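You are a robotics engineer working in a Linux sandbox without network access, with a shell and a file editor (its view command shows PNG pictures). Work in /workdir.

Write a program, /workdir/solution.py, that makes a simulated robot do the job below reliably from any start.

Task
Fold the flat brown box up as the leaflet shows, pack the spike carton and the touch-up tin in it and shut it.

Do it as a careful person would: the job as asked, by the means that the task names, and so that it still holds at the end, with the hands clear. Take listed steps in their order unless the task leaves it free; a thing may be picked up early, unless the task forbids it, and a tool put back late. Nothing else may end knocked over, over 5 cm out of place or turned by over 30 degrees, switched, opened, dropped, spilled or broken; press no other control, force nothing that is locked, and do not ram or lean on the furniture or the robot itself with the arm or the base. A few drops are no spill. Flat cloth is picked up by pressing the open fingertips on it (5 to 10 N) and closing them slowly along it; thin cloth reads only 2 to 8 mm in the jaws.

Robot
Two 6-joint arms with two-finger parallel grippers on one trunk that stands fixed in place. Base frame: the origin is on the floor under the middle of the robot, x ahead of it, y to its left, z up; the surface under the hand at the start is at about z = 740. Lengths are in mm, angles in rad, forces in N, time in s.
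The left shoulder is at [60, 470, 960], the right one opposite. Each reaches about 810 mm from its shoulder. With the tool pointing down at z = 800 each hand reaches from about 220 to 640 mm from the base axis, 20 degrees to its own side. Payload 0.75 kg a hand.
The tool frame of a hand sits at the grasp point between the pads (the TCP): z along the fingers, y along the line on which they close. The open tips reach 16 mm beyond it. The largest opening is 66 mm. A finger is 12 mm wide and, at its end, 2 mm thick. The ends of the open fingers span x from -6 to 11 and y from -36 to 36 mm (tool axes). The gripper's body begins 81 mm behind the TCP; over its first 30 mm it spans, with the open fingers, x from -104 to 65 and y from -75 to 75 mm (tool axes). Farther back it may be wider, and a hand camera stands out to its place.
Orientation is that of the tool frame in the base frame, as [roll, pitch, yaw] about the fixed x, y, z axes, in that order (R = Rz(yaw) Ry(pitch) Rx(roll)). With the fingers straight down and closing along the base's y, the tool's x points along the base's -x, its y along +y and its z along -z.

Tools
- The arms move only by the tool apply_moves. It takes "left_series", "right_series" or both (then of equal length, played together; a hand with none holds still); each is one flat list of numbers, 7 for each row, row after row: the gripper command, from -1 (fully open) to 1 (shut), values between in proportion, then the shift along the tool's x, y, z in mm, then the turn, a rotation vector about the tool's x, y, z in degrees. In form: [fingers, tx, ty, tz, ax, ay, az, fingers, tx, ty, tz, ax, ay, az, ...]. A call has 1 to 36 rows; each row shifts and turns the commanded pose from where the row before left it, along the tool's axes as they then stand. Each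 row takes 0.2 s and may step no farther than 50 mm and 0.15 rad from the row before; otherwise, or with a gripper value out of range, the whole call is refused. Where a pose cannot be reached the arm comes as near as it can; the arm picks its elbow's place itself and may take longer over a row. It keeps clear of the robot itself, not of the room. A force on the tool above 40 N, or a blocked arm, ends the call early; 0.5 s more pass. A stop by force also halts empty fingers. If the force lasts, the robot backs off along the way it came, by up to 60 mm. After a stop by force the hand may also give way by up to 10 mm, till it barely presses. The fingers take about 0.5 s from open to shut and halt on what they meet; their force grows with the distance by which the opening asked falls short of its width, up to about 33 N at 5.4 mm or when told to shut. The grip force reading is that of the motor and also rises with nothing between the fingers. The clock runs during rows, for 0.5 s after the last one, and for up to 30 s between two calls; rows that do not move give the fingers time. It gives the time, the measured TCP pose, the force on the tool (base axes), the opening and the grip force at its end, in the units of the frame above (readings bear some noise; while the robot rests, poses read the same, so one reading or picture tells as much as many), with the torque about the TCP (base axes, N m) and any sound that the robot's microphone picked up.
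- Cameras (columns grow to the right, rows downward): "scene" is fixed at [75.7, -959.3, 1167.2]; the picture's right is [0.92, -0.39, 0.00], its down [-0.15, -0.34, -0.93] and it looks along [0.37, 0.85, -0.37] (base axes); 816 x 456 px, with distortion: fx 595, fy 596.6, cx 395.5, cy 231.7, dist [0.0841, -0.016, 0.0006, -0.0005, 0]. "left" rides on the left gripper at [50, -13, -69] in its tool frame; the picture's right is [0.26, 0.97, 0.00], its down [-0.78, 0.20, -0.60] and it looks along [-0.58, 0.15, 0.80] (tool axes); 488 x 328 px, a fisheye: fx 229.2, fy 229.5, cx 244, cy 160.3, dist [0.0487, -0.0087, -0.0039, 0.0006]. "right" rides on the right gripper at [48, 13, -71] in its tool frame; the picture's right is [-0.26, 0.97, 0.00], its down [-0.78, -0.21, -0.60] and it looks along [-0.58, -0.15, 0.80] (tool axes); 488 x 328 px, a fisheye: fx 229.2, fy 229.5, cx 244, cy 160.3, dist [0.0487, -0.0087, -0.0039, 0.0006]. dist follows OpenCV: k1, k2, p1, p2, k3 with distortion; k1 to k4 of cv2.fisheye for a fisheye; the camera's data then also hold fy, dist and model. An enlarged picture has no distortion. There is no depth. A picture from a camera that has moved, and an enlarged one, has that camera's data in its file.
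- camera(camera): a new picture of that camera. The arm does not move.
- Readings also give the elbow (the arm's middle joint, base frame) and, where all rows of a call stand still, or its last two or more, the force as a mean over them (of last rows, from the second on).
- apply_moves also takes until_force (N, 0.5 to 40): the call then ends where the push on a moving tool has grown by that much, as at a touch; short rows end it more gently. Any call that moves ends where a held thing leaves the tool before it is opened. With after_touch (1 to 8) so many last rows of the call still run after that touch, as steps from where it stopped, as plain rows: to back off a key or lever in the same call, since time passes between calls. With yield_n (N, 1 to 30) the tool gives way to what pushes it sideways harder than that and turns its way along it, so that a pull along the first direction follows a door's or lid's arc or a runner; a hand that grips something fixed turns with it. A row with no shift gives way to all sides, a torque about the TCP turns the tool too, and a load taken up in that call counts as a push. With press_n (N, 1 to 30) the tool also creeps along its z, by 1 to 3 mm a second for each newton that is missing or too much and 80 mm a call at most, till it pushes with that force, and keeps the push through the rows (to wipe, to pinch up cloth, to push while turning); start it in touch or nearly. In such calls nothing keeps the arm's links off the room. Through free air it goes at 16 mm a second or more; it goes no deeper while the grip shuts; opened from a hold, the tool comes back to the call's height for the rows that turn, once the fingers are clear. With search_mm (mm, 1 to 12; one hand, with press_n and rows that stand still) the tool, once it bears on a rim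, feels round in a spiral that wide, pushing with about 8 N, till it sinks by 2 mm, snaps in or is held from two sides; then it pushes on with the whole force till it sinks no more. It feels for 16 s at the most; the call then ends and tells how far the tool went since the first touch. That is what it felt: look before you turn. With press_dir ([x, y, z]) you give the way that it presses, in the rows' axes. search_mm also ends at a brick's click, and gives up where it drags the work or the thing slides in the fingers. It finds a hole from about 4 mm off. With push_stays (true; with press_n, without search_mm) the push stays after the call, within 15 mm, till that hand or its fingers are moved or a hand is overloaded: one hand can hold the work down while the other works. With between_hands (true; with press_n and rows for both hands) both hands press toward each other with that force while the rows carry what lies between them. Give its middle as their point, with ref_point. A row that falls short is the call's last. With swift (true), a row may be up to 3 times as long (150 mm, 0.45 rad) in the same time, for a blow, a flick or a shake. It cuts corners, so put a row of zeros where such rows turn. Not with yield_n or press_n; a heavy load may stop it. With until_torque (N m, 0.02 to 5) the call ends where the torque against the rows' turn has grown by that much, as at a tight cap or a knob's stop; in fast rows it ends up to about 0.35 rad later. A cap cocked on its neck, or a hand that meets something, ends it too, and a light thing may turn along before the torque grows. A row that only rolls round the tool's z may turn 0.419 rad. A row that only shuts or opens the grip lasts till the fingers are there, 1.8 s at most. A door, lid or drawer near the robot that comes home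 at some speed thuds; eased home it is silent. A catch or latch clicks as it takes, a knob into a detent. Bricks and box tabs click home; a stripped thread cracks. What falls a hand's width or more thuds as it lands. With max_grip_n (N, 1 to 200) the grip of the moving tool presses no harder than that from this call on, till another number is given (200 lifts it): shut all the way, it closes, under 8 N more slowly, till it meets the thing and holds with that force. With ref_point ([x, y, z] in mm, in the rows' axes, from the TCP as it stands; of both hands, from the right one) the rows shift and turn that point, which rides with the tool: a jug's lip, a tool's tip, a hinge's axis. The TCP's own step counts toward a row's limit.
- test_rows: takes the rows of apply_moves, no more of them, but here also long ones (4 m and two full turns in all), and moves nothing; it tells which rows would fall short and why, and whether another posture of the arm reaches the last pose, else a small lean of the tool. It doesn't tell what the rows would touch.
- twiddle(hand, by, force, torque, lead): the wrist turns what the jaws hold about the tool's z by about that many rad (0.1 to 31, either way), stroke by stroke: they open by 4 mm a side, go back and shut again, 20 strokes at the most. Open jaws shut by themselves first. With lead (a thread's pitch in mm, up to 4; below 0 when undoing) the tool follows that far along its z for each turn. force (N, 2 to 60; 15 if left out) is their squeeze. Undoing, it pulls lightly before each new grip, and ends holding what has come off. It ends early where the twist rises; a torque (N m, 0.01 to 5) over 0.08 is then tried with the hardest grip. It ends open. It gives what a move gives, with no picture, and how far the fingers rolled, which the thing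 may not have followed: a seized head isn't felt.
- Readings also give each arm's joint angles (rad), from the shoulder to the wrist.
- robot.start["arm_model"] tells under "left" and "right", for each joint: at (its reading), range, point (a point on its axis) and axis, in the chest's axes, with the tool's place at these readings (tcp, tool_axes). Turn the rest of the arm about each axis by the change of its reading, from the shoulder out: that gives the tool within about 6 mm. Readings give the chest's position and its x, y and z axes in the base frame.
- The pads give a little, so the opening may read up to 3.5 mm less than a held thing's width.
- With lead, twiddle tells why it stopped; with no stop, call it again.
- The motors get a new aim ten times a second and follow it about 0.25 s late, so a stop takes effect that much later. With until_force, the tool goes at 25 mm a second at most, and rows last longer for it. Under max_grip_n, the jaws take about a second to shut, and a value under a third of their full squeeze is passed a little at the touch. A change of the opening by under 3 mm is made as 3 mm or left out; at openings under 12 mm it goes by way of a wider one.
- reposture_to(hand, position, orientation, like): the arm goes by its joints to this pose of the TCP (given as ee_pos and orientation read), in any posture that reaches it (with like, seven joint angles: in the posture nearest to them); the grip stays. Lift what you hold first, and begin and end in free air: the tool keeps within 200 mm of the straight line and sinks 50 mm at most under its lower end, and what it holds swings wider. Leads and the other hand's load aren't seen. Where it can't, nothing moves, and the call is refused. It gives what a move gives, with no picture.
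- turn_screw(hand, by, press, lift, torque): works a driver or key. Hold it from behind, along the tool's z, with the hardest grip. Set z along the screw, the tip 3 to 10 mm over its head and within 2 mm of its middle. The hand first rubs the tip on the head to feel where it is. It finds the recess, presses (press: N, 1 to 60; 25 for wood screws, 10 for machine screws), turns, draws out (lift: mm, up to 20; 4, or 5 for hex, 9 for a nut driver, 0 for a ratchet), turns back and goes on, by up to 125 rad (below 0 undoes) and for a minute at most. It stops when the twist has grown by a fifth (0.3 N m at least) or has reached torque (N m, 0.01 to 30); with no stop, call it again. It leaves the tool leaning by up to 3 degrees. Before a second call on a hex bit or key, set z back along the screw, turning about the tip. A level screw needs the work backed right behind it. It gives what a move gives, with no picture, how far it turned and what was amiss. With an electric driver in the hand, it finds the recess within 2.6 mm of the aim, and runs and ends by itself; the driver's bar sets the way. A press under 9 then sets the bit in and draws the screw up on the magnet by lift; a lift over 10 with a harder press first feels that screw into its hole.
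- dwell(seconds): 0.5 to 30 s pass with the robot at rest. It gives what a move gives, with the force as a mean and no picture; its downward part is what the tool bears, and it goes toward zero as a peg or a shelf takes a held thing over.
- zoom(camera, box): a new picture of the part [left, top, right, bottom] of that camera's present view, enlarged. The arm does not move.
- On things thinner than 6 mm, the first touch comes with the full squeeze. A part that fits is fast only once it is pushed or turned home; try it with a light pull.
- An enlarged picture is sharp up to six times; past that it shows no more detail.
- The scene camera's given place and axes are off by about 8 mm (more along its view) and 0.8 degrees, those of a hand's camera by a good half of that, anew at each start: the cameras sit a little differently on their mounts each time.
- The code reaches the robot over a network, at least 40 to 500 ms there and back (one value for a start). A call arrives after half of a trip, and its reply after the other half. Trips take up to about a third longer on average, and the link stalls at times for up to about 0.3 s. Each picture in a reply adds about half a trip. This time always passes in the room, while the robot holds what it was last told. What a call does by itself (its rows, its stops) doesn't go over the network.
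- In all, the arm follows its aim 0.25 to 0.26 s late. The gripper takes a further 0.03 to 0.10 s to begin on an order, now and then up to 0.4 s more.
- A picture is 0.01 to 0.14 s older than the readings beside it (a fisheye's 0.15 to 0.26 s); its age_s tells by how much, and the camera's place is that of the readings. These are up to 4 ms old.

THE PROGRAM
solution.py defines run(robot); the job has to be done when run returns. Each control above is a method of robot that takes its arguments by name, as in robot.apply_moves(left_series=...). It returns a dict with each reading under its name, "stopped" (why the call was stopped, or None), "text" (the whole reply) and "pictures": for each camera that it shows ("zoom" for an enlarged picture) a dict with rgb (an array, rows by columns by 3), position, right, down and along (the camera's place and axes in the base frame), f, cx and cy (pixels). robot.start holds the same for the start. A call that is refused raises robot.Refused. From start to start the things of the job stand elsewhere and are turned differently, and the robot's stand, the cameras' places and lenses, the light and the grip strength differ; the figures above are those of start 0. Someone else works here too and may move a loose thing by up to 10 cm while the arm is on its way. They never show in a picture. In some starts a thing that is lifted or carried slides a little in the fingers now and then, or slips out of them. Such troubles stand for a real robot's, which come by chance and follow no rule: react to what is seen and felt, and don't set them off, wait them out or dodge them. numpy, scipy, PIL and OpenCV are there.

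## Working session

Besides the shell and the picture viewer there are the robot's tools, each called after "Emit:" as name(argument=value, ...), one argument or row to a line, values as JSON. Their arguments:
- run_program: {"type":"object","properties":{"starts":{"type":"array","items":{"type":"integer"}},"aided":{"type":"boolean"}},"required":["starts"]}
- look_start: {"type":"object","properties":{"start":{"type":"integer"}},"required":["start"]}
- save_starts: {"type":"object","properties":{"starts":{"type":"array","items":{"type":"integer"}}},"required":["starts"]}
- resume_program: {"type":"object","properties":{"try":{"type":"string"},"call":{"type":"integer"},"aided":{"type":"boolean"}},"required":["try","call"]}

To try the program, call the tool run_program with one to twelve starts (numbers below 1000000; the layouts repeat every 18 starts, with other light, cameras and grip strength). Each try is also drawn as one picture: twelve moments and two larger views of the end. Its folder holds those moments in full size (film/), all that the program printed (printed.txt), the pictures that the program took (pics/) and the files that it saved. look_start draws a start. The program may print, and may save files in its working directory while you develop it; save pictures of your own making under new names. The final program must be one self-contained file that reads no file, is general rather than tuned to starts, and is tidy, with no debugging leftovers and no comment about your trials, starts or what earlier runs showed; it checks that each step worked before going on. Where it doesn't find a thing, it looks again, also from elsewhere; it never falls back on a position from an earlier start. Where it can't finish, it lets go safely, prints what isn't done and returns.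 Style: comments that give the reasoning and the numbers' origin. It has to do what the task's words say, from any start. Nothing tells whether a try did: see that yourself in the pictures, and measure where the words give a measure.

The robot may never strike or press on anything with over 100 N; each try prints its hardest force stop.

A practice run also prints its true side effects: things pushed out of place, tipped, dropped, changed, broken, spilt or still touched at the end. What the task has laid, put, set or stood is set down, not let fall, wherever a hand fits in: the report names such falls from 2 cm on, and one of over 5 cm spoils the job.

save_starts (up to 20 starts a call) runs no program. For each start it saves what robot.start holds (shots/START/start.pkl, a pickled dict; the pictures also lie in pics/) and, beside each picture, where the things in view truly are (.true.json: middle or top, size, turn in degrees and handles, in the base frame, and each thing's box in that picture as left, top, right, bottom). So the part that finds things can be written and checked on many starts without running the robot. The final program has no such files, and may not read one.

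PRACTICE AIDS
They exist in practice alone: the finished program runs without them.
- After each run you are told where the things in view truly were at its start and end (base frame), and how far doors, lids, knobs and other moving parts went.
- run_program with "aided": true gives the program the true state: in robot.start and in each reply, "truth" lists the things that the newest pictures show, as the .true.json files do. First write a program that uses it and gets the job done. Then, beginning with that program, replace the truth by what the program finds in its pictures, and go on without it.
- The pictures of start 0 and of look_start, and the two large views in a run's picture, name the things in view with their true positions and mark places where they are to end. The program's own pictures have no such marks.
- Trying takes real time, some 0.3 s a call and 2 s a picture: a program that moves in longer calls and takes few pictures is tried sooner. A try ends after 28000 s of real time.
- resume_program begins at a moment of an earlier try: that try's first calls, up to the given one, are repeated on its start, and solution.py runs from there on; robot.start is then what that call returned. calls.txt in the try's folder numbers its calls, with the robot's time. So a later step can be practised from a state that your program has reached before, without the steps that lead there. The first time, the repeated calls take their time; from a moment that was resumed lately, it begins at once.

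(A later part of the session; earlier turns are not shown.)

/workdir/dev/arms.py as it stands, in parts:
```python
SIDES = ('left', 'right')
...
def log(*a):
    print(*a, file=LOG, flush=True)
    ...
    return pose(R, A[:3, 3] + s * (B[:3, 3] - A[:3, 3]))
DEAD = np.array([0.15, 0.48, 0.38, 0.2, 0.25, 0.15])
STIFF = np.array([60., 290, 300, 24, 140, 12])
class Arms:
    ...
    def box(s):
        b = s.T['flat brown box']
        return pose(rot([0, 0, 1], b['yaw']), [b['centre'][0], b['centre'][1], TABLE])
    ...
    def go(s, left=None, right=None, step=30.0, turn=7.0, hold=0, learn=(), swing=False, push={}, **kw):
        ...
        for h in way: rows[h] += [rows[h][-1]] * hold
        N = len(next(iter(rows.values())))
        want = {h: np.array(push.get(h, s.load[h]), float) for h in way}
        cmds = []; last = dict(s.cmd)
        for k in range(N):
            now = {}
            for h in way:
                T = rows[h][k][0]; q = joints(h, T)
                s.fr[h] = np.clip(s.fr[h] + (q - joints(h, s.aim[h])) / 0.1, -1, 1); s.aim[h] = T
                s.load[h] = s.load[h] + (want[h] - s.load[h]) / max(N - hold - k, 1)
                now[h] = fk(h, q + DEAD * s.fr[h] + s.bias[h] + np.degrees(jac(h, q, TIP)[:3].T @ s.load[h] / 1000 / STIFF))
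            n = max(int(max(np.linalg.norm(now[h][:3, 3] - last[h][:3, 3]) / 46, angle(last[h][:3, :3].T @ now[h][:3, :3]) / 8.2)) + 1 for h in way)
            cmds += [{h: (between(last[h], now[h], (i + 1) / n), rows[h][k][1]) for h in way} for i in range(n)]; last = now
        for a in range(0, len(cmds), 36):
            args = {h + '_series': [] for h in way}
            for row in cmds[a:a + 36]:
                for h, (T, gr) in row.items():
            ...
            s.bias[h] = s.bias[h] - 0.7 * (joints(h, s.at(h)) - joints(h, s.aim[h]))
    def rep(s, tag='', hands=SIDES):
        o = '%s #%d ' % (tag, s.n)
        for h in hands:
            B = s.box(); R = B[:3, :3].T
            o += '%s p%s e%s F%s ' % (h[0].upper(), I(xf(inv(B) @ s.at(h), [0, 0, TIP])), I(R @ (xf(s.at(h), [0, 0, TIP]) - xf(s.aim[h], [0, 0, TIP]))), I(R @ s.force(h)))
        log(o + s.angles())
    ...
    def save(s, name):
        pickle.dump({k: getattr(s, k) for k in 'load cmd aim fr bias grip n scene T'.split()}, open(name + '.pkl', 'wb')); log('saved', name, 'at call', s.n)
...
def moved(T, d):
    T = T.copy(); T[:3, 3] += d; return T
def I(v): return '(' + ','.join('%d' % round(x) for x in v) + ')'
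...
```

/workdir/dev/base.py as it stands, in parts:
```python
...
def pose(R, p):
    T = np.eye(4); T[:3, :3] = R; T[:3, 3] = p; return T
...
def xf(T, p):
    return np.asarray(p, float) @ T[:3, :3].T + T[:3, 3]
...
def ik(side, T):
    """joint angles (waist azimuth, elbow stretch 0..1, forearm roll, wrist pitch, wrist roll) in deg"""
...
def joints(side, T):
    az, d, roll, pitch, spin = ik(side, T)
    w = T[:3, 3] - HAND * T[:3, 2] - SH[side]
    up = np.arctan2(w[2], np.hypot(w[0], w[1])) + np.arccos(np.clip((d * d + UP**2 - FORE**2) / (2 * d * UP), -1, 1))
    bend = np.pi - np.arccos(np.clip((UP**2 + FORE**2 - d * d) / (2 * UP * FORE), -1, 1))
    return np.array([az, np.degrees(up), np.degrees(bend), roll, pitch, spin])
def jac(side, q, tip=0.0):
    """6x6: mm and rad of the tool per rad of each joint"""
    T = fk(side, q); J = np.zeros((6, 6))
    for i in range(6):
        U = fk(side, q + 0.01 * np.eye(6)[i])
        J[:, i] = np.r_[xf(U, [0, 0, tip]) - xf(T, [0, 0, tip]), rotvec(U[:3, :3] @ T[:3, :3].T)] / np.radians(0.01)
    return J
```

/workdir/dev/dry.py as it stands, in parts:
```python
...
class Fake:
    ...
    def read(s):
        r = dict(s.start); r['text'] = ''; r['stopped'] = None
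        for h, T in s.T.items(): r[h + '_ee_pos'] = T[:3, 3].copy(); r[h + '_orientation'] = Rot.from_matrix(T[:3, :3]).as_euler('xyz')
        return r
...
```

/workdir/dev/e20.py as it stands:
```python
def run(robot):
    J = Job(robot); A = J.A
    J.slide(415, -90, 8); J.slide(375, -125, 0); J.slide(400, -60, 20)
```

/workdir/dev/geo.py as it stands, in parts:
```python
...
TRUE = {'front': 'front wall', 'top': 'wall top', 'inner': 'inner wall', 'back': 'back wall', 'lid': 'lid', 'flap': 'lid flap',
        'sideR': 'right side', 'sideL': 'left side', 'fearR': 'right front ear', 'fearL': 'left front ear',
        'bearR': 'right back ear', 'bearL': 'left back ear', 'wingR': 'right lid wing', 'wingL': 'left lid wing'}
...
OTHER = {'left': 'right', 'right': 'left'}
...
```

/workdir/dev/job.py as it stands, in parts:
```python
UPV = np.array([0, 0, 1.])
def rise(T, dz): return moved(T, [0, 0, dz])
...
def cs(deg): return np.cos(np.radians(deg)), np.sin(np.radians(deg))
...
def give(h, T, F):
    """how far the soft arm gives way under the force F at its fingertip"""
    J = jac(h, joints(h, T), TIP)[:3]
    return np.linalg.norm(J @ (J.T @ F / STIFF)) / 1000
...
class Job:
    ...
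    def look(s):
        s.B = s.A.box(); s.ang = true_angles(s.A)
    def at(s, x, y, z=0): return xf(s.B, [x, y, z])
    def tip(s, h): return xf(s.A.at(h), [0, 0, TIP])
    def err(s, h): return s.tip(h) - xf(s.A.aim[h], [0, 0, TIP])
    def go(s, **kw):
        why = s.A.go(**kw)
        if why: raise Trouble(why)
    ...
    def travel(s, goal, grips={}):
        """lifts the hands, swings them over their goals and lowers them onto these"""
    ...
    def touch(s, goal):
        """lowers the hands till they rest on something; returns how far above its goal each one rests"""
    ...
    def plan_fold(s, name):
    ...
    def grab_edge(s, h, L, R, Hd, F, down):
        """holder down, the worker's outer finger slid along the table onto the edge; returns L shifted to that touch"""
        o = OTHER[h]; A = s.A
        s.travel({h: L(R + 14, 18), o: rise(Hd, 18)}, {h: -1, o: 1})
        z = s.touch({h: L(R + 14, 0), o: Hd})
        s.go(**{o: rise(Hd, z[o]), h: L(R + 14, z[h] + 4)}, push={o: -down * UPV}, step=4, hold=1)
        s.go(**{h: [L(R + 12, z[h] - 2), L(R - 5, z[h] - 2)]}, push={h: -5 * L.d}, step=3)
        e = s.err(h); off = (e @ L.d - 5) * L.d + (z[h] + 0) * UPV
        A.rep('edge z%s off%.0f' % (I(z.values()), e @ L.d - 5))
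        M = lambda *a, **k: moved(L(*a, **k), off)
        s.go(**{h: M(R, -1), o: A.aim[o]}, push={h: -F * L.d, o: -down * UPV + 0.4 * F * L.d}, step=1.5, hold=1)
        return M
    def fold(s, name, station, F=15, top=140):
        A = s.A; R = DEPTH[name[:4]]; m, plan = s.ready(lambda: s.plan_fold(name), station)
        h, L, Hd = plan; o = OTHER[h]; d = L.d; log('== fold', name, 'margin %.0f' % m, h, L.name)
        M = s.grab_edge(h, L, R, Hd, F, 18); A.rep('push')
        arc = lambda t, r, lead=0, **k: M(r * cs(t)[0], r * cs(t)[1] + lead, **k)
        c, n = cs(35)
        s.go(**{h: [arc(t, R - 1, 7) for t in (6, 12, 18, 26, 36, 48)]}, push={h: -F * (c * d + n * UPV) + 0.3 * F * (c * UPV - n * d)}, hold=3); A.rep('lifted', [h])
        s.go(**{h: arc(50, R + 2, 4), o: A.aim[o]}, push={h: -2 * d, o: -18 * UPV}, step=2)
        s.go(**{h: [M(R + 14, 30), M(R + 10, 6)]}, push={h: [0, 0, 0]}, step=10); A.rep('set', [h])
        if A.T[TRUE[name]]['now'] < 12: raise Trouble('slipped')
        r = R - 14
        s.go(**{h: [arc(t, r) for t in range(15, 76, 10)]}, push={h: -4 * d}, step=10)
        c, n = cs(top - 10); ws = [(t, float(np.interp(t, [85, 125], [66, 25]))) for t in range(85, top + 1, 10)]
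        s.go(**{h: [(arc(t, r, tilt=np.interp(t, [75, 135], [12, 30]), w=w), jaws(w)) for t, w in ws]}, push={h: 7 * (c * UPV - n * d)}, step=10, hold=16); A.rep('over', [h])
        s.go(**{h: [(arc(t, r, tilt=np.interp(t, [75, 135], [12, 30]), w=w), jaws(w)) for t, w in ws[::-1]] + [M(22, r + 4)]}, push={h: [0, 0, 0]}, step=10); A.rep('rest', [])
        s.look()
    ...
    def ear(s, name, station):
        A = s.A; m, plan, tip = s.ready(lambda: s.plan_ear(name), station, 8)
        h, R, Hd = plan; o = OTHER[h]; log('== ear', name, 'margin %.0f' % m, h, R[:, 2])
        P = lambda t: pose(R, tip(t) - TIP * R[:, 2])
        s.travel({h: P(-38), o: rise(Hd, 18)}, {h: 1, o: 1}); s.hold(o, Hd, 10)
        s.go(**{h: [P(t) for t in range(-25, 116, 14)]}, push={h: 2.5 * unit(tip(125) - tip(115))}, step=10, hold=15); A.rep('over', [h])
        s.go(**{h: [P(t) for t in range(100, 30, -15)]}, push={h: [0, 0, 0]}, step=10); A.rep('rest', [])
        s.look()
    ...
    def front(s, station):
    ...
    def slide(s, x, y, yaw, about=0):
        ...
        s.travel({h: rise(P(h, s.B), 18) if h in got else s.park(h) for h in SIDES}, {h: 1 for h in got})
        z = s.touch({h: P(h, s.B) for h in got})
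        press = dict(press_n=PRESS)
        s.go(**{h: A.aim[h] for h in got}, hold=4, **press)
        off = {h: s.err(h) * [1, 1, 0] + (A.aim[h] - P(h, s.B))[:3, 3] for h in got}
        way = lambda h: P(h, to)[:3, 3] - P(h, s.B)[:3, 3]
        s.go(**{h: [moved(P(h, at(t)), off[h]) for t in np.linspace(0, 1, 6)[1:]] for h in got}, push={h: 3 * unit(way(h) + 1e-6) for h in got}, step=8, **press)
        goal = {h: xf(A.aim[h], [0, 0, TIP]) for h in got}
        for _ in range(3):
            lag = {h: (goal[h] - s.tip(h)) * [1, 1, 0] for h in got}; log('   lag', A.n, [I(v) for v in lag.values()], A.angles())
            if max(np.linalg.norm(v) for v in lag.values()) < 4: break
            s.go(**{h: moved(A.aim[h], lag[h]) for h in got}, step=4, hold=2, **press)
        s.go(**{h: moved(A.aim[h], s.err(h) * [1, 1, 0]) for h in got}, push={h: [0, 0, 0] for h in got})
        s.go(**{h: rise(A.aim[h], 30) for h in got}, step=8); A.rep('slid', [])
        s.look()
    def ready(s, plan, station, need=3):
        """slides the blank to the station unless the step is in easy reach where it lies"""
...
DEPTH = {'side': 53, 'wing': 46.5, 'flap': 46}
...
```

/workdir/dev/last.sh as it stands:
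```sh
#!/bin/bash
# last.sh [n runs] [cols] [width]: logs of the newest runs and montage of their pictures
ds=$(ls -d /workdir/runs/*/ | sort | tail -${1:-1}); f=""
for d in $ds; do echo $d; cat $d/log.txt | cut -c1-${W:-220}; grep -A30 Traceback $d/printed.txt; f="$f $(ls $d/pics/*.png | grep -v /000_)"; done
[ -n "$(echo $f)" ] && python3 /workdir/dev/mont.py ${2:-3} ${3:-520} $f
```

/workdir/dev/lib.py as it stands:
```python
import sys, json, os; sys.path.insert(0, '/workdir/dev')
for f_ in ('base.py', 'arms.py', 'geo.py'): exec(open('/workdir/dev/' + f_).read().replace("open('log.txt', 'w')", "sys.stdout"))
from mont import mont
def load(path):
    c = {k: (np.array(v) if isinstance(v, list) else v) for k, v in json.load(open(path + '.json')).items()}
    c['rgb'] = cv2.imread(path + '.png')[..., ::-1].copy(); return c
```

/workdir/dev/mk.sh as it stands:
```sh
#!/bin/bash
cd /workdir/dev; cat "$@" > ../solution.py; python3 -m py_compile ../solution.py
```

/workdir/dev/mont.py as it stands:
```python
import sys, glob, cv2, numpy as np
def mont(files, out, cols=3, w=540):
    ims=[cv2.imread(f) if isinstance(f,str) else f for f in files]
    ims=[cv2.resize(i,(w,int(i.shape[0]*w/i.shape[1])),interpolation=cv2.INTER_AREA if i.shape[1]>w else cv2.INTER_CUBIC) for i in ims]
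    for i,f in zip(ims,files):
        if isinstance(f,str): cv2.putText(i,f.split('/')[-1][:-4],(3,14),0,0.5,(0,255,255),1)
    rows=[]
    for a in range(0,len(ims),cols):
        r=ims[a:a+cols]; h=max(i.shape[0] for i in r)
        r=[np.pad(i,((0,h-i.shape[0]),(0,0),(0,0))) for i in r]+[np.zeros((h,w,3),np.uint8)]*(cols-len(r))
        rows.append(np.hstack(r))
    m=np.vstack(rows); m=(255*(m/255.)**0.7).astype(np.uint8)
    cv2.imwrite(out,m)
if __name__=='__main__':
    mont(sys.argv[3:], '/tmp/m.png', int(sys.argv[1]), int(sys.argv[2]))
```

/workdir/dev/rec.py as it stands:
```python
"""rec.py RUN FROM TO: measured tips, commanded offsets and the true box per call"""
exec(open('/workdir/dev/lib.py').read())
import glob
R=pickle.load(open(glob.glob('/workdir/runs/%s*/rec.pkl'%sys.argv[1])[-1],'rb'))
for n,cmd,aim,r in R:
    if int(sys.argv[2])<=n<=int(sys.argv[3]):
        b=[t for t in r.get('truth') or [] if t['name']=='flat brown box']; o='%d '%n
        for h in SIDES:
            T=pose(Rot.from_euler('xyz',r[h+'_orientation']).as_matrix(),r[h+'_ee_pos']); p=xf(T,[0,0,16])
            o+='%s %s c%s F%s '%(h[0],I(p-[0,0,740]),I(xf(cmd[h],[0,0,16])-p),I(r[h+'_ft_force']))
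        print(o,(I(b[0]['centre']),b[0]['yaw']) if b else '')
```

```bash
cd /workdir/dev; python3 - <<'E'
exec(open('lib.py').read())
for run,lim in (('026_start3',75),('023_start3',36),('024_start4',99)):
  R=pickle.load(open(f'/workdir/runs/{run}/rec.pkl','rb'))
  for h in SIDES:
    X=[];Y=[];Q=[]
    for n,cmd,aim,r in R:
        if n>lim or r['stopped']: continue
        T=pose(Rot.from_euler('xyz',r[h+'_orientation']).as_matrix(),r[h+'_ee_pos']); q=joints(h,T); J=jac(h,q)
        tau=J[:3].T@np.array(r[h+'_ft_force'])/1000+J[3:].T@np.array(r[h+'_torque'])
        X.append(np.radians(joints(h,cmd[h])-q)); Y.append(tau); Q.append((J,q))
    X=np.array(X);Y=np.array(Y); o=''
    for i in range(6):
        k=np.polyfit(X[:,i],-Y[:,i],1); res=-Y[:,i]-np.polyval(k,X[:,i]); o+=' K%.0f b%.2f r%.2f|'%(k[0],k[1],res.std())
    E=np.array([(J[:3]@(x+y/STIFF)) for x,y,(J,q) in zip(X,Y,Q)])
    print(run,h,o,'cart',E.mean(0),E.std(0))
E
```

```text
026_start3 left  K79 b0.20 r0.65| K250 b-2.73 r1.73| K237 b-0.20 r1.73| K59 b0.75 r0.29| K135 b0.25 r0.55| K5 b-0.03 r0.07| cart [ 1.  -3.   6.3] [7.  4.4 4.5]
026_start3 right  K67 b-0.06 r0.34| K129 b-0.41 r1.20| K193 b-0.46 r0.90| K63 b0.11 r0.27| K102 b-0.19 r0.98| K3 b-0.01 r0.05| cart [-2.6  2.5  2.8] [4.5 4.7 5.7]
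023_start3 left  K69 b-0.05 r0.29| K138 b-2.24 r2.19| K185 b-0.72 r1.14| K37 b0.51 r0.28| K80 b0.47 r1.07| K6 b-0.02 r0.07| cart [-1.3 -2.2  3.5] [3.3 3.7 6.3]
023_start3 right  K78 b-0.16 r0.69| K253 b-1.38 r2.38| K232 b-0.41 r1.81| K71 b0.71 r0.22| K130 b0.22 r1.06| K1 b-0.01 r0.03| cart [0.2 0.2 1.5] [7.4 6.9 6.2]
024_start4 left  K82 b0.15 r0.53| K324 b-1.49 r0.85| K322 b-3.76 r1.37| K51 b0.95 r0.34| K129 b1.05 r0.55| K0 b0.02 r0.07| cart [-0.3 -1.6  3.3] [7.  4.7 3.9]
024_start4 right  K81 b0.14 r0.23| K127 b0.05 r1.14| K226 b-0.42 r0.80| K33 b0.39 r0.29| K121 b0.32 r0.69| K4 b0.00 r0.06| cart [ 0.8 -2.3 -1.2] [2.9 1.1 4. ]
```

```bash
cd /workdir/dev; python3 - <<'E'
exec(open('lib.py').read())
import glob
D=[]
for f in sorted(glob.glob('/workdir/runs/*/rec.pkl')):
  run=f.split('/')[3]
  R=pickle.load(open(f,'rb'))
  if len(R[0])!=4: continue
  for h in SIDES:
    prev=None
    for n,cmd,aim,r in R:
        if run.startswith('026') and n>75: break
        T=pose(Rot.from_euler('xyz',r[h+'_orientation']).as_matrix(),r[h+'_ee_pos']); q=joints(h,T); qc=joints(h,cmd[h]); qa=joints(h,aim[h])
        low=xf(T,[0,0,16])[2]-740
        if prev is not None and not r['stopped'] and low>14 and prev[2]>0:
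            dq=q-prev[0]; dp=T[:3,3]-prev[1]
            if np.linalg.norm(dp[:2])<14 and abs(dp[2])>12 and np.abs(qc-qa).max()<1.6:
                up,fo=np.radians([q[1],q[1]-q[2]]); tool=T[:3,2]@[np.cos(np.radians(q[0])),np.sin(np.radians(q[0])),0]
                D.append((h=='left',np.sign(dp[2]),*dq,*(qc-q),np.cos(up),np.cos(fo),tool,int(run[:3]),(cmd[h][2,3]-T[2,3]),ik(h,T)[1]))
        prev=(q,T[:3,3],1)
D=np.array(D); print(len(D))
np.set_printoptions(precision=2)
for j in (1,2,4):
  for sg in (1,-1):
    m=(sg*D[:,2+j]>0.8); X=np.c_[np.ones(m.sum()),D[m,14:17]]; y=D[m,8+j]
    k=np.linalg.lstsq(X,y,rcond=None)[0]; print(j,sg,m.sum(),'mean %.2f sd %.2f'%(y.mean(),y.std()),k,'res %.2f'%(y-X@k).std())
for sg in (1,-1):
  for lo,hi in ((200,380),(380,450),(450,520),(520,560),(560,600)):
    m=(D[:,1]==sg)&(D[:,19]>lo)&(D[:,19]<=hi)
    if m.sum(): print(sg,lo,m.sum(),'dz %.1f sd %.1f'%(D[m,18].mean(),D[m,18].std()),D[m,8:14].mean(0))
E
```

```text
140
1 1 64 mean 1.27 sd 0.81 [-0.53  1.13  1.2  -0.36] res 0.76
1 -1 69 mean -0.69 sd 0.89 [  3.06   7.66 -11.69  -1.88] res 0.79
2 1 49 mean -0.55 sd 2.37 [  4.34 -10.56   2.74   6.66] res 1.73
2 -1 35 mean -0.26 sd 0.63 [-2.9   1.9   1.38  0.15] res 0.50
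4 1 64 mean 0.25 sd 0.47 [-0.74 -0.66  1.69  0.19] res 0.46
4 -1 75 mean -0.39 sd 0.73 [ 0.    3.37 -3.08 -2.81] res 0.62
1 200 1 dz 8.7 sd 0.0 [-0.02  0.36 -1.44  0.66  1.04 -0.53]
1 380 24 dz 11.9 sd 5.7 [-0.69  1.19 -0.55 -0.35  0.18  0.07]
1 450 12 dz 12.0 sd 2.7 [-0.09  1.13 -0.44 -0.08  0.24  0.03]
1 520 11 dz 14.5 sd 12.7 [ 0.14  1.48  0.18 -0.39  0.11  0.02]
1 560 13 dz 23.3 sd 2.2 [ 0.03  1.87 -0.6   0.03  0.42 -0.15]
-1 380 19 dz -6.8 sd 4.2 [-0.07 -0.72  0.23 -0.1  -0.41  0.38]
-1 450 22 dz -6.3 sd 2.5 [ 0.09 -0.54  0.39 -0.2  -0.41 -0.03]
-1 520 17 dz -1.5 sd 3.2 [-0.04 -0.11  0.28 -0.74 -0.57  0.41]
-1 560 15 dz -9.3 sd 8.5 [ 0.01 -1.89 -1.81 -0.21 -0.31  0.05]
```

```bash
cd /workdir/dev
python3 - <<'E'
s=open('arms.py').read()
s=s.replace("DEAD = np.array([0.15, 0.48, 0.38, 0.2, 0.25, 0.15])","DEAD = np.array([0.15, 0.8, 0.4, 0.2, 0.3, 0.15])")
s=s.replace("    def rep(s,","""    def sync(s, h):
        d = s.at(h)[:3, 3] - s.aim[h][:3, 3]; s.cmd[h] = moved(s.cmd[h], d); s.aim[h] = moved(s.aim[h], d); log('   sync', h, I(d))
    def rep(s,""")
open('arms.py','w').write(s)
s=open('job.py').read()
s=s.replace("A.rep('slid', [])","A.rep('slid', [])\n        for h in got: A.sync(h)")
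open('job.py','w').write(s)
E
./mk.sh base.py arms.py geo.py job.py e20.py && echo ok
```

```text
ok
```

Emit:
run_program(
  starts=[3],
  aided=true,
)

```text
start 3: the program crashed; ended at 21 s after 12 calls; force stops 1, the hardest at 40 N; side effects: kit box back is still touched; picture: runs/027_start3/film.png
truly, at the start (base frame, mm): flat brown box middle [442.0, 9.0, 742.0], turned -164.0 degrees; spike carton middle [620.0, 271.0, 750.0], turned 24.0 degrees; flat brown box inside top [442.0, 8.0, 743.0], turned -164.0 degrees; touch-up tin middle [347.0, 264.0, 750.0], turned 120.0 degrees; flat brown box right side middle [333.0, -23.0, 742.0], turned to -0.0 degrees (shut 90.0, open 0.0); flat brown box right front ear middle [303.0, 81.0, 742.0], turned to -0.0 degrees (shut 90.0, open 0.0); flat brown box right back ear middle [364.0, -126.0, 742.0], turned to -0.0 degrees (shut 90.0, open 0.0); flat brown box inner wall middle [395.0, 170.0, 742.0], turned to 0.0 degrees (shut 90.0, open 0.0); flat brown box wall top middle [403.0, 142.0, 742.0], turned to -0.0 degrees (shut 90.0, open 0.0); flat brown box front wall middle [411.0, 113.0, 742.0], turned to 0.0 degrees (shut 90.0, open 0.0); flat brown box back wall middle [473.0, -94.0, 742.0], turned to -0.1 degrees (shut 90.0, open 0.0); flat brown box right lid wing middle [404.0, -225.0, 741.0], turned to -0.0 degrees (shut 90.0, open 0.0); flat brown box left front ear middle [520.0, 144.0, 742.0], turned to -0.0 degrees (shut 90.0, open 0.0); flat brown box left side middle [551.0, 41.0, 742.0], turned to -0.0 degrees (shut 90.0, open 0.0); flat brown box lid middle [502.0, -193.0, 741.0], turned to 0.1 degrees (shut 90.0, open 0.0); flat brown box left back ear middle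 [581.0, -62.0, 742.0], turned to -0.0 degrees (shut 90.0, open 0.0)
truly, at the end (base frame, mm): flat brown box middle [422.0, -83.0, 742.0], turned -170.0 degrees; spike carton middle [620.0, 271.0, 750.0], turned 24.0 degrees; flat brown box inside top [422.0, -85.0, 743.0], turned -170.0 degrees; touch-up tin middle [347.0, 264.0, 750.0], turned 120.0 degrees; flat brown box back wall middle [441.0, -189.0, 741.0], turned to -0.0 degrees (shut 90.0, open 0.0); flat brown box front wall middle [402.0, 24.0, 742.0], turned to -0.1 degrees (shut 90.0, open 0.0); flat brown box wall top middle [397.0, 53.0, 742.0], turned to 0.4 degrees (shut 90.0, open 0.0); flat brown box inner wall middle [392.0, 82.0, 742.0], turned to 0.0 degrees (shut 90.0, open 0.0); flat brown box lid middle [459.0, -291.0, 742.0], turned to 0.1 degrees (shut 90.0, open 0.0); flat brown box right back ear middle [329.0, -209.0, 742.0], turned to 0.0 degrees (shut 90.0, open 0.0); flat brown box right front ear middle [291.0, 3.0, 742.0], turned to 0.2 degrees (shut 90.0, open 0.0); flat brown box left front ear middle [514.0, 43.0, 742.0], turned to 0.1 degrees (shut 90.0, open 0.0); flat brown box left back ear middle [552.0, -169.0, 742.0], turned to 0.0 degrees (shut 90.0, open 0.0); flat brown box right lid wing middle [359.0, -312.0, 742.0], turned to 0.2 degrees (shut 90.0, open 0.0); flat brown box right side middle [310.0, -103.0, 742.0], turned to 0.2 degrees (shut 90.0, open 0.0); flat brown box left lid wing middle [561.0, -276.0, 742.0], turned to 0.1 degrees (shut 90.0, open 0.0)
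truly, parts that move: flat brown box right side turns from 90 (shut) to 0 (open) degrees: -0 at the start, -0 to 0.2 on the way, 0.2 at the end; flat brown box right front ear turns from 90 (shut) to 0 (open) degrees: -0 at the start, -0 to 0.2 on the way, 0.2 at the end; flat brown box right back ear turns from 90 (shut) to 0 (open) degrees: -0 at the start, -0 to -0 on the way, 0 at the end; flat brown box inner wall turns from 90 (shut) to 0 (open) degrees: 0 at the start, 0 to 0 on the way, 0 at the end; flat brown box wall top turns from 90 (shut) to 0 (open) degrees: -0 at the start, -0 to 0.4 on the way, 0.4 at the end; flat brown box front wall turns from 90 (shut) to 0 (open) degrees: 0 at the start, -0.1 to 0 on the way, -0.1 at the end; flat brown box back wall turns from 90 (shut) to 0 (open) degrees: -0.1 at the start, -0.1 to -0 on the way, -0 at the end; flat brown box right lid wing turns from 90 (shut) to 0 (open) degrees: -0 at the start, -0 to 0.2 on the way, 0.2 at the end
Traceback (most recent call last):
  File "solution.py", line 504, in run
    J.slide(415, -90, 8); J.slide(375, -125, 0); J.slide(400, -60, 20)
    ~~~~~~~^^^^^^^^^^^^^
  File "solution.py", line 485, in slide
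    s.go(**{h: moved(A.aim[h], s.err(h) * [1, 1, 0]) for h in got}, push={h: [0, 0, 0] for h in got})
    ~~~~^^^^^^^^^^^^^^^^^^^^^^^^^^^^^^^^^^^^^^^^^^^^^^^^^^^^^^^^^^^^^^^^^^^^^^^^^^^^^^^^^^^^^^^^^^^^^
  File "solution.py", line 296, in go
    if why: raise Trouble(why)
            ^^^^^^^^^^^^^^^^^^
<run_path>.Trouble: stopped in row 1 (left hand): the force on the tool passed its limit at 40 N (the readings are from after the stop); the commanded pose is now the measured one
```

```bash
cd /workdir; dev/last.sh 1 2>&1 | grep -v '^ *File\|^ *\^\|^ *~\|Traceback'; python3 dev/rec.py 027 3 30
```

```text
/workdir/runs/027_start3/
== slide (415,-90) margin 34 {'left': -110, 'right': 110}
   lag 8 ['(-2,3,0)', '(-5,-9,0)'] box(423,-76,741) y-169 t0 
   lag 9 ['(1,8,0)', '(0,-2,0)'] box(419,-82,741) y-169 t0 
   lag 10 ['(1,8,0)', '(0,-1,0)'] box(419,-82,741) y-169 t0 
   !! 12 ['stopped in row 1 (left hand): the force on the tool passed its limit at 40 N (the readings are from after the stop); the commanded pose is now the measured one']
    J.slide(415, -90, 8); J.slide(375, -125, 0); J.slide(400, -60, 20)
    s.go(**{h: moved(A.aim[h], s.err(h) * [1, 1, 0]) for h in got}, push={h: [0, 0, 0] for h in got})
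    if why: raise Trouble(why)
<run_path>.Trouble: stopped in row 1 (left hand): the force on the tool passed its limit at 40 N (the readings are from after the stop); the commanded pose is now the measured one
3 l (410,116,18) c(-2,1,-5) F(2,-1,2) r (472,-97,17) c(-2,-3,-6) F(2,1,3)  ('(442,9,742)', -164.0)
4 l (412,115,6) c(-3,2,-5) F(0,-2,2) r (471,-97,5) c(0,-3,-4) F(-3,-3,2)  ('(442,9,742)', -164.0)
5 l (412,115,4) c(-3,2,-7) F(-2,1,9) r (472,-96,2) c(-2,-4,-6) F(0,1,2)  ('(442,9,742)', -164.0)
6 l (412,115,4) c(-3,1,-11) F(-9,8,18) r (472,-96,2) c(-2,-4,-10) F(-2,-1,10)  ('(442,9,741)', -164.0)
7 l (412,115,4) c(-3,1,-12) F(0,-1,5) r (472,-96,2) c(-2,-4,-10) F(1,0,6)  ('(442,9,741)', -164.0)
8 l (402,16,5) c(-13,-8,-9) F(-2,9,7) r (435,-189,3) c(-1,-16,1) F(5,8,8)  ('(423,-76,741)', -169.0)
9 l (398,11,5) c(-9,-3,3) F(1,1,6) r (430,-196,3) c(-2,-18,1) F(6,8,8)  ('(419,-82,741)', -169.0)
10 l (399,11,5) c(-5,7,3) F(5,-9,7) r (430,-197,3) c(-2,-19,0) F(8,10,8)  ('(419,-82,741)', -169.0)
11 l (398,14,5) c(-2,13,3) F(5,-10,6) r (430,-197,3) c(-2,-20,0) F(7,10,10)  ('(419,-82,741)', -169.0)
12 l (402,12,6) c(-6,1,-11) F(0,-1,1) r (432,-198,2) c(-4,2,-7) F(0,-1,5)  ('(422,-83,742)', -170.0)
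```

```bash
cd /workdir/dev; python3 - <<'E'
s=open('arms.py').read()
s=s.replace("s.fr[h] = np.clip(s.fr[h] + (q - joints(h, s.aim[h])) / 0.1, -1, 1); s.aim[h] = T","if 'press_n' not in kw: s.fr[h] = np.clip(s.fr[h] + (q - joints(h, s.aim[h])) / 0.3, -1, 1)\n                s.aim[h] = T")
open('arms.py','w').write(s)
s=open('job.py').read()
a=s.index("        for _ in range(3):\n            lag"); b=s.index("        for h in got: A.sync(h)")
s=s[:a]+'''        lag = {h: (goal[h] - s.tip(h)) * [1, 1, 0] for h in got}
        if max(np.linalg.norm(v) for v in lag.values()) > 4: s.go(**{h: moved(A.aim[h], lag[h]) for h in got}, step=4, hold=2, **press)
        s.go(**{h: rise(A.aim[h], 40) for h in got}, push={h: [0, 0, 0] for h in got}, step=14); A.rep('slid', [])
'''+s[b:]
# lift recipe
a=s.index("        s.go(**{h: [L(R + 12, z[h] - 2), L(R - 5"); b=s.index("        s.go(**{h: arc(50, R + 2, 4)")
s=s[:a]+'''        s.go(**{h: [L(R + 12, z[h] - 2), L(R - 4, z[h] - 2)]}, push={h: -3 * L.d - UPV}, step=3)
        e = s.err(h); off = (e @ L.d - 4) * L.d + z[h] * UPV
        A.rep('edge z%s off%.0f' % (I([z[h], z[o]]), e @ L.d - 4))
        M = lambda *a, **k: moved(L(*a, **k), off)
        s.go(**{h: M(R - 3, -2), o: A.aim[o]}, push={h: -F * L.d - 2 * UPV, o: -down * UPV + 0.4 * F * L.d}, step=1.5, hold=1)
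        return M
    def fold(s, name, station, F=11, top=140):
        A = s.A; R = DEPTH[name[:4]]; m, plan = s.ready(lambda: s.plan_fold(name), station, 9)
        h, L, Hd = plan; o = OTHER[h]; d = L.d; log('== fold', name, 'margin %.0f' % m, h, L.name)
        M = s.grab_edge(h, L, R, Hd, F, 18); A.rep('push')
        arc = lambda t, r, lead=0, **k: M(r * cs(t)[0], r * cs(t)[1] + lead, **k)
        c, n = cs(35)
        s.go(**{h: [arc(t, R - k, 4) for t, k in ((3, 4), (7, 6), (12, 8), (18, 9), (26, 9), (36, 8), (48, 6))]}, push={h: -F * (c * d + n * UPV) + 0.4 * F * (c * UPV - n * d)}, hold=3); A.rep('lifted', [h])
'''+s[b:]
open('job.py','w').write(s)
E
cat > e18.py <<'E'
def run(robot):
    J = Job(robot); A = J.A
    near, far = ('L', 'R') if J.B[0, 0] > 0 else ('R', 'L')
    J.fold('side' + near, (415, -85, 9, 0))
    J.fold('side' + far, (370, -125, 4, 0))
    A.save('s1')
    for n in ('bear' + near, 'bear' + far, 'fear' + near, 'fear' + far): J.ear(n, (390, -70, 0, 0))
    look(A, J.at(0, 0, 30), 130)
    A.save('s2')
    J.front((390, -90 if near == 'L' else -45, 0, 0))
E
./mk.sh base.py arms.py geo.py job.py e18.py && echo ok
```

```text
ok
```

Emit:
run_program(
  starts=[3],
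  aided=true,
)

```text
start 3: the program crashed; ended at 23 s after 12 calls; force stops 0; side effects: kit box is still touched; picture: runs/028_start3/film.png
truly, at the start (base frame, mm): flat brown box middle [442.0, 9.0, 742.0], turned -164.0 degrees; spike carton middle [620.0, 271.0, 750.0], turned 24.0 degrees; flat brown box inside top [442.0, 8.0, 743.0], turned -164.0 degrees; touch-up tin middle [347.0, 264.0, 750.0], turned 120.0 degrees; flat brown box right side middle [333.0, -23.0, 742.0], turned to -0.0 degrees (shut 90.0, open 0.0); flat brown box right front ear middle [303.0, 81.0, 742.0], turned to -0.0 degrees (shut 90.0, open 0.0); flat brown box right back ear middle [364.0, -126.0, 742.0], turned to -0.0 degrees (shut 90.0, open 0.0); flat brown box inner wall middle [395.0, 170.0, 742.0], turned to 0.0 degrees (shut 90.0, open 0.0); flat brown box wall top middle [403.0, 142.0, 742.0], turned to -0.0 degrees (shut 90.0, open 0.0); flat brown box front wall middle [411.0, 113.0, 742.0], turned to 0.0 degrees (shut 90.0, open 0.0); flat brown box back wall middle [473.0, -94.0, 742.0], turned to -0.1 degrees (shut 90.0, open 0.0); flat brown box right lid wing middle [404.0, -225.0, 741.0], turned to -0.0 degrees (shut 90.0, open 0.0); flat brown box left front ear middle [520.0, 144.0, 742.0], turned to -0.0 degrees (shut 90.0, open 0.0); flat brown box left side middle [551.0, 41.0, 742.0], turned to -0.0 degrees (shut 90.0, open 0.0); flat brown box lid middle [502.0, -193.0, 741.0], turned to 0.1 degrees (shut 90.0, open 0.0); flat brown box left back ear middle [581.0, -62.0, 742.0], turned to -0.0 degrees (shut 90.0, open 0.0)
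truly, at the end (base frame, mm): flat brown box middle [445.0, 13.0, 741.0], turned -162.0 degrees; spike carton middle [620.0, 271.0, 750.0], turned 24.0 degrees; flat brown box inside top [445.0, 11.0, 743.0], turned -162.0 degrees; touch-up tin middle [347.0, 264.0, 750.0], turned 120.0 degrees; flat brown box right side middle [337.0, -22.0, 742.0], turned to 0.1 degrees (shut 90.0, open 0.0); flat brown box right back ear middle [371.0, -124.0, 742.0], turned to 0.2 degrees (shut 90.0, open 0.0); flat brown box back wall middle [479.0, -90.0, 741.0], turned to 0.1 degrees (shut 90.0, open 0.0); flat brown box left side middle [552.0, 48.0, 742.0], turned to 0.3 degrees (shut 90.0, open 0.0); flat brown box left back ear middle [586.0, -54.0, 742.0], turned to 0.2 degrees (shut 90.0, open 0.0); flat brown box front wall middle [411.0, 116.0, 742.0], turned to 0.1 degrees (shut 90.0, open 0.0); flat brown box right front ear middle [304.0, 80.0, 742.0], turned to 0.2 degrees (shut 90.0, open 0.0); flat brown box wall top middle [402.0, 144.0, 742.0], turned to -0.0 degrees (shut 90.0, open 0.0); flat brown box left front ear middle [519.0, 150.0, 742.0], turned to 0.2 degrees (shut 90.0, open 0.0); flat brown box right lid wing middle [414.0, -223.0, 742.0], turned to 0.0 degrees (shut 90.0, open 0.0); flat brown box lid middle [511.0, -188.0, 742.0], turned to -0.1 degrees (shut 90.0, open 0.0); flat brown box inner wall middle [392.0, 172.0, 742.0], turned to -0.0 degrees (shut 90.0, open 0.0)
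truly, parts that move: flat brown box right side turns from 90 (shut) to 0 (open) degrees: -0 at the start, -0 to 0.1 on the way, 0.1 at the end; flat brown box right front ear turns from 90 (shut) to 0 (open) degrees: -0 at the start, -0 to 0.2 on the way, 0.2 at the end; flat brown box right back ear turns from 90 (shut) to 0 (open) degrees: -0 at the start, -0 to 0.2 on the way, 0.2 at the end; flat brown box inner wall turns from 90 (shut) to 0 (open) degrees: 0 at the start, 0 to 0 on the way, -0 at the end; flat brown box wall top turns from 90 (shut) to 0 (open) degrees: -0 at the start, -0 to -0 on the way, -0 at the end; flat brown box front wall turns from 90 (shut) to 0 (open) degrees: 0 at the start, 0 to 0.2 on the way, 0.1 at the end; flat brown box back wall turns from 90 (shut) to 0 (open) degrees: -0.1 at the start, -0.1 to 0.1 on the way, 0.1 at the end; flat brown box right lid wing turns from 90 (shut) to 0 (open) degrees: -0 at the start, -0 to -0 on the way, 0 at the end
Traceback (most recent call last):
  File "solution.py", line 503, in run
    J.fold('side' + near, (415, -85, 9, 0))
    ~~~~~~^^^^^^^^^^^^^^^^^^^^^^^^^^^^^^^^^
  File "solution.py", line 397, in fold
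    if A.T[TRUE[name]]['now'] < 12: raise Trouble('slipped')
                                    ^^^^^^^^^^^^^^^^^^^^^^^^
<run_path>.Trouble: slipped
```

```bash
cd /workdir; dev/last.sh 1 2>&1 | grep -v '^ *File\|^ *\^\|^ *~\|Traceback'
```

```text
/workdir/runs/028_start3/
== fold sideR margin 17 right (-36, 0, 1)
edge z(-1,7) off1 #8 L p(-13,38,10) e(0,-1,0) F(-2,6,11) R p(109,35,6) e(5,-2,2) F(11,5,9) box(442,12,741) y-164 t0 
push #9 L p(-13,38,10) e(0,-1,0) F(-10,7,13) R p(105,36,6) e(-1,-1,2) F(10,-4,9) box(442,12,741) y-164 t0 
lifted #10 R p(67,63,47) e(-25,29,2) F(0,0,-4) box(445,13,741) y-162 t0 
set #12 R p(125,33,12) e(1,0,0) F(5,4,2) box(445,13,741) y-162 t0 
    J.fold('side' + near, (415, -85, 9, 0))
    if A.T[TRUE[name]]['now'] < 12: raise Trouble('slipped')
<run_path>.Trouble: slipped
```

```bash
cd /workdir/dev; cat > e19.py <<'E'
def trial(s, name, tilt, F, down=18, counter=0.4, extra=1.0):
    A = s.A; R = 53; a0 = s.ang.get(name, 0); s.ang[name] = 0; m, plan = s.plan_fold(name)
    h, L0, Hd = plan; o = OTHER[h]; d = L0.d
    L = lambda out, z: L0(out, z, tilt)
    s.travel({h: L(R + 14, 18), o: rise(Hd, 18)}, {h: -1, o: 1})
    z = s.touch({h: L(R + 14, 0), o: Hd})
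    s.go(**{o: rise(Hd, z[o]), h: L(R + 14, z[h] + 4)}, push={o: -down * UPV}, step=4, hold=1)
    b0 = s.A.box()[:3, 3]
    s.go(**{h: [L(R + 12, z[h] - 2), L(R - 4, z[h] - 2)]}, push={h: -3 * d - UPV}, step=3)
    e = s.err(h); off = (e @ d - 4) * d + z[h] * UPV
    M = lambda *a: moved(L(*a), off)
    s.go(**{h: M(R - 3 * extra, -2), o: A.aim[o]}, push={h: -F * d - 2 * UPV, o: -down * UPV + counter * F * d}, step=1.5, hold=1)
    b2 = s.A.box()[:3, 3]; out = []; p0 = s.tip(h); top = 0; a = np.cross(d, UPV)
    for t, k in ((2, 4), (5, 5), (8, 6), (11, 7), (14, 8), (17, 9), (20, 9), (24, 9), (28, 9), (33, 9)):
        c, n = cs(t); k *= extra
        s.go(**{h: M((R - k) * c, R * n + 2)}, push={h: -F * (c * d + n * UPV) + t / 8 * UPV}, step=2.5)
        now = A.T[TRUE[name]]['now']; p = s.tip(h) - p0; b = s.A.box()[:3, 3] - b2
        out.append('%.0f%s%d' % (now, I([-p @ d, p @ a, p[2]]), -b @ d))
        if now < top - 3: break
        top = max(top, now)
    s.go(**{h: A.aim[h], o: A.aim[o]}, push={h: [0, 0, 0], o: -down * UPV}, hold=2)
    s.go(**{h: M(R + 15, 35), o: A.aim[o]}, push={o: [0, 0, 0]}); s.look()
    log(name, h, L0.name, 'give%.0f' % give(h, L(R, 0), F * d), 'tilt', tilt, 'F', F, down, counter, '| a0 %.1f off%.0f' % (a0, e @ d - 4), 'moved %.0f' % ((b0 - b2) @ d), 'set %.1f\n   ' % s.ang[name], *out)
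    return s.ang[name]
def run(robot):
    J = Job(robot); A = J.A
    near, far = ('L', 'R') if J.B[0, 0] > 0 else ('R', 'L')
    for n, st in ((near, (415, -90, 8, 0)), (far, (375, -125, 4, 0))):
        for args in ((12, 5), (25, 5), (12, 8), (12, 11), (12, 11), (12, 15), (12, 19, 22)):
            try:
                J.ready(lambda: J.plan_fold('side' + n), st, 9)
                if trial(J, 'side' + n, *args) > 14: break
            except (Trouble, RuntimeError) as e: log('trouble', n, args, e); J.look()
E
./mk.sh base.py arms.py geo.py job.py e19.py && echo ok
```

```text
ok
```

Emit:
run_program(
  starts=[3],
  aided=true,
)

```text
start 3: the program ran to its end; ended at 262 s after 178 calls; force stops 0; side effects: none; picture: runs/029_start3/film.png
truly, at the start (base frame, mm): flat brown box middle [442.0, 9.0, 742.0], turned -164.0 degrees; spike carton middle [620.0, 271.0, 750.0], turned 24.0 degrees; flat brown box inside top [442.0, 8.0, 743.0], turned -164.0 degrees; touch-up tin middle [347.0, 264.0, 750.0], turned 120.0 degrees; flat brown box right side middle [333.0, -23.0, 742.0], turned to -0.0 degrees (shut 90.0, open 0.0); flat brown box right front ear middle [303.0, 81.0, 742.0], turned to -0.0 degrees (shut 90.0, open 0.0); flat brown box right back ear middle [364.0, -126.0, 742.0], turned to -0.0 degrees (shut 90.0, open 0.0); flat brown box inner wall middle [395.0, 170.0, 742.0], turned to 0.0 degrees (shut 90.0, open 0.0); flat brown box wall top middle [403.0, 142.0, 742.0], turned to -0.0 degrees (shut 90.0, open 0.0); flat brown box front wall middle [411.0, 113.0, 742.0], turned to 0.0 degrees (shut 90.0, open 0.0); flat brown box back wall middle [473.0, -94.0, 742.0], turned to -0.1 degrees (shut 90.0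, open 0.0); flat brown box right lid wing middle [404.0, -225.0, 741.0], turned to -0.0 degrees (shut 90.0, open 0.0); flat brown box left front ear middle [520.0, 144.0, 742.0], turned to -0.0 degrees (shut 90.0, open 0.0); flat brown box left side middle [551.0, 41.0, 742.0], turned to -0.0 degrees (shut 90.0, open 0.0); flat brown box lid middle [502.0, -193.0, 741.0], turned to 0.1 degrees (shut 90.0, open 0.0); flat brown box left back ear middle [581.0, -62.0, 742.0], turned to -0.0 degrees (shut 90.0, open 0.0)
truly, at the end (base frame, mm): flat brown box middle [355.0, -92.0, 741.0], turned -172.0 degrees; spike carton middle [620.0, 271.0, 750.0], turned 24.0 degrees; flat brown box inside top [356.0, -94.0, 743.0], turned -172.0 degrees; touch-up tin middle [347.0, 264.0, 750.0], turned 120.0 degrees; flat brown box left side middle [465.0, -77.0, 753.0], turned to 25.0 degrees (shut 90.0, open 0.0); flat brown box left back ear middle [479.0, -184.0, 753.0], turned to 0.1 degrees (shut 90.0, open 0.0); flat brown box back wall middle [370.0, -199.0, 742.0], turned to 0.1 degrees (shut 90.0, open 0.0); flat brown box right side middle [244.0, -107.0, 749.0], turned to 17.4 degrees (shut 90.0, open 0.0); flat brown box right back ear middle [259.0, -213.0, 750.0], turned to 0.1 degrees (shut 90.0, open 0.0); flat brown box front wall middle [341.0, 15.0, 742.0], turned to 0.1 degrees (shut 90.0, open 0.0); flat brown box left front ear middle [451.0, 29.0, 753.0], turned to 0.2 degrees (shut 90.0, open 0.0); flat brown box right front ear middle [230.0, 0.0, 750.0], turned to 0.2 degrees (shut 90.0, open 0.0); flat brown box left lid wing middle [485.0, -291.0, 742.0], turned to 0.3 degrees (shut 90.0, open 0.0); flat brown box wall top middle [337.0, 45.0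, 742.0], turned to 0.5 degrees (shut 90.0, open 0.0); flat brown box lid middle [383.0, -301.0, 742.0], turned to -0.1 degrees (shut 90.0, open 0.0); flat brown box right lid wing middle [282.0, -318.0, 742.0], turned to 0.5 degrees (shut 90.0, open 0.0)
truly, parts that move: flat brown box right side turns from 90 (shut) to 0 (open) degrees: -0 at the start, -0 to 42.7 on the way, 17.4 at the end; flat brown box right front ear turns from 90 (shut) to 0 (open) degrees: -0 at the start, -0 to 0.3 on the way, 0.2 at the end; flat brown box right back ear turns from 90 (shut) to 0 (open) degrees: -0 at the start, -0 to 0.2 on the way, 0.1 at the end; flat brown box inner wall turns from 90 (shut) to 0 (open) degrees: 0 at the start, 0 to 0 on the way, -0 at the end; flat brown box wall top turns from 90 (shut) to 0 (open) degrees: -0 at the start, -0 to 0.5 on the way, 0.5 at the end; flat brown box front wall turns from 90 (shut) to 0 (open) degrees: 0 at the start, -0.1 to 0.2 on the way, 0.1 at the end; flat brown box back wall turns from 90 (shut) to 0 (open) degrees: -0.1 at the start, -0.1 to 0.2 on the way, 0.1 at the end; flat brown box right lid wing turns from 90 (shut) to 0 (open) degrees: -0 at the start, -0 to 0.6 on the way, 0.5 at the end
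```

```bash
cd /workdir; dev/last.sh 1 2>&1 | grep -v '^ *File\|^ *\^\|^ *~\|Traceback'
```

```text
/workdir/runs/029_start3/
sideR right (-36, 0, 1) give17 tilt 12 F 5 18 0.4 | a0 -0.0 off1 moved 0 set 0.4
    1(0,0,1)0 4(0,0,4)0 7(1,0,6)0 0(18,-14,14)0
sideR right (-36, 0, 1) give16 tilt 25 F 5 18 0.4 | a0 0.4 off0 moved 0 set 0.0
    3(0,-1,2)0 5(0,-1,4)0 6(0,-1,5)0 8(1,-1,7)0 0(21,-16,18)0
sideR right (-36, 0, 1) give28 tilt 12 F 8 18 0.4 | a0 0.0 off-1 moved 0 set 0.0
    2(0,0,1)0 3(1,0,3)0 6(1,0,5)0 8(2,0,7)0 10(2,0,9)0 0(24,-16,20)1
sideR right (-36, 0, 1) give38 tilt 12 F 11 18 0.4 | a0 0.0 off-1 moved 2 set 8.8
    3(0,0,3)0 4(1,-1,4)0 6(2,-2,5)0 7(3,-2,6)1 9(3,-2,8)2 12(4,-2,11)2 14(5,-3,12)2 18(6,-3,16)2 23(8,-2,20)2 30(11,-2,26)2
sideR right (-36, 0, 1) give36 tilt 12 F 11 18 0.4 | a0 8.8 off-0 moved 0 set 17.5
    13(1,0,4)0 16(2,0,6)0 18(2,0,8)0 20(3,0,11)0 24(4,0,13)0 25(5,0,15)0 30(7,0,19)0 34(9,0,22)0 39(11,-1,25)0 43(13,-3,28)0
== slide (375,-125) margin 34 {'left': -110, 'right': 170}
slid #100 box(379,-101,742) y-171 t0 RS=18 
   sync left (-6,1,-1)
   sync right (-4,0,4)
sideL right (36, 24, 1) give15 tilt 12 F 5 18 0.4 | a0 0.3 off-1 moved 1 set 0.0
    1(2,1,1)1 3(3,1,3)1 7(3,2,6)2 9(5,3,8)3 12(7,3,11)4 0(20,-13,13)4
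   !! 119 ['right hand out of reach, approached as far as the arm can: row 2 (row 2: joint 2 at its end (1 is at the shoulder); short by 4.0 mm and 0.052 rad)']
trouble L (25, 5) reach
sideL right (36, 24, 1) give25 tilt 12 F 8 18 0.4 | a0 0.0 off-2 moved 0 set 0.0
    1(3,0,1)2 3(7,0,3)6 5(10,0,6)9 7(13,-1,7)11 9(14,-2,9)13 0(29,-19,11)10
sideL right (36, 24, 1) give35 tilt 12 F 11 18 0.4 | a0 0.0 off-1 moved 0 set 13.6
    3(1,0,3)0 7(2,0,6)1 10(4,0,9)2 13(6,1,12)5 15(6,1,14)5 19(8,1,17)5 22(9,1,20)5 27(10,1,24)6 32(12,1,27)6 37(15,1,32)6
sideL right (36, 24, 1) give35 tilt 12 F 11 18 0.4 | a0 13.6 off-2 moved 1 set 25.0
    20(2,0,6)0 23(3,0,8)0 25(4,-1,10)0 30(6,-1,14)0 33(7,0,17)0 36(9,0,19)0 38(10,0,20)0 42(12,0,23)0 47(15,0,27)0 54(21,-2,28)0
```

```bash
cd /workdir/dev
python3 rec.py 029 94 100
python3 - <<'E'
s=open('job.py').read()
s=s.replace("o: -down * UPV + 0.4 * F * L.d}","o: -down * UPV + 0.65 * F * L.d}").replace("def fold(s, name, station, F=11,","def fold(s, name, station, F=15,")
a=s.index("        c, n = cs(35)\n"); b=s.index("        s.go(**{h: arc(50, R + 2, 4)")
s=s[:a]+'''        c, n = cs(35)
        s.go(**{h: [arc(t, R - k, 2) for t, k in ((2, 4), (5, 5), (8, 6), (11, 7), (14, 8), (17, 9), (20, 9), (24, 9), (28, 9), (33, 9), (39, 8), (46, 6))]}, push={h: -F * (c * d + n * UPV) + 5 * UPV}, step=2.6, hold=3); A.rep('lifted', [h])
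'''+s[b:]
open('job.py','w').write(s)
s=open('e18.py').read()
s=s.replace("def run(robot):","def run(robot):\n    try: work(robot)\n    except (Trouble, RuntimeError) as e: log('TROUBLE', e)\ndef work(robot):")
open('e18.py','w').write(s)
E
./mk.sh base.py arms.py geo.py job.py e18.py && echo ok
```

```text
94 l (405,133,5) c(1,-2,-1) F(-3,2,2) r (502,-133,6) c(0,-3,-5) F(-1,-2,2)  ('(446,27,741)', -160.0)
95 l (406,131,4) c(-1,0,-6) F(-3,3,8) r (503,-132,2) c(-1,-4,-7) F(2,2,2)  ('(446,26,742)', -160.0)
96 l (406,131,4) c(-1,0,-10) F(-10,9,21) r (503,-132,2) c(-1,-4,-11) F(-3,-2,10)  ('(446,26,741)', -160.0)
97 l (406,131,4) c(0,0,-11) F(0,-2,4) r (503,-132,2) c(-1,-4,-11) F(-1,0,6)  ('(446,26,742)', -160.0)
98 l (365,-13,5) c(-15,-10,-11) F(-3,10,6) r (386,-285,3) c(-5,-16,-11) F(7,7,7)  ('(382,-102,742)', -172.0)
99 l (364,-16,4) c(-14,-9,-10) F(-3,12,7) r (384,-290,3) c(-4,-20,-11) F(6,10,8)  ('(381,-103,742)', -171.0)
100 l (358,-15,37) c(5,-6,14) F(1,-2,-3) r (381,-302,42) c(6,1,2) F(1,1,-3)  ('(379,-101,742)', -171.0)
ok
```

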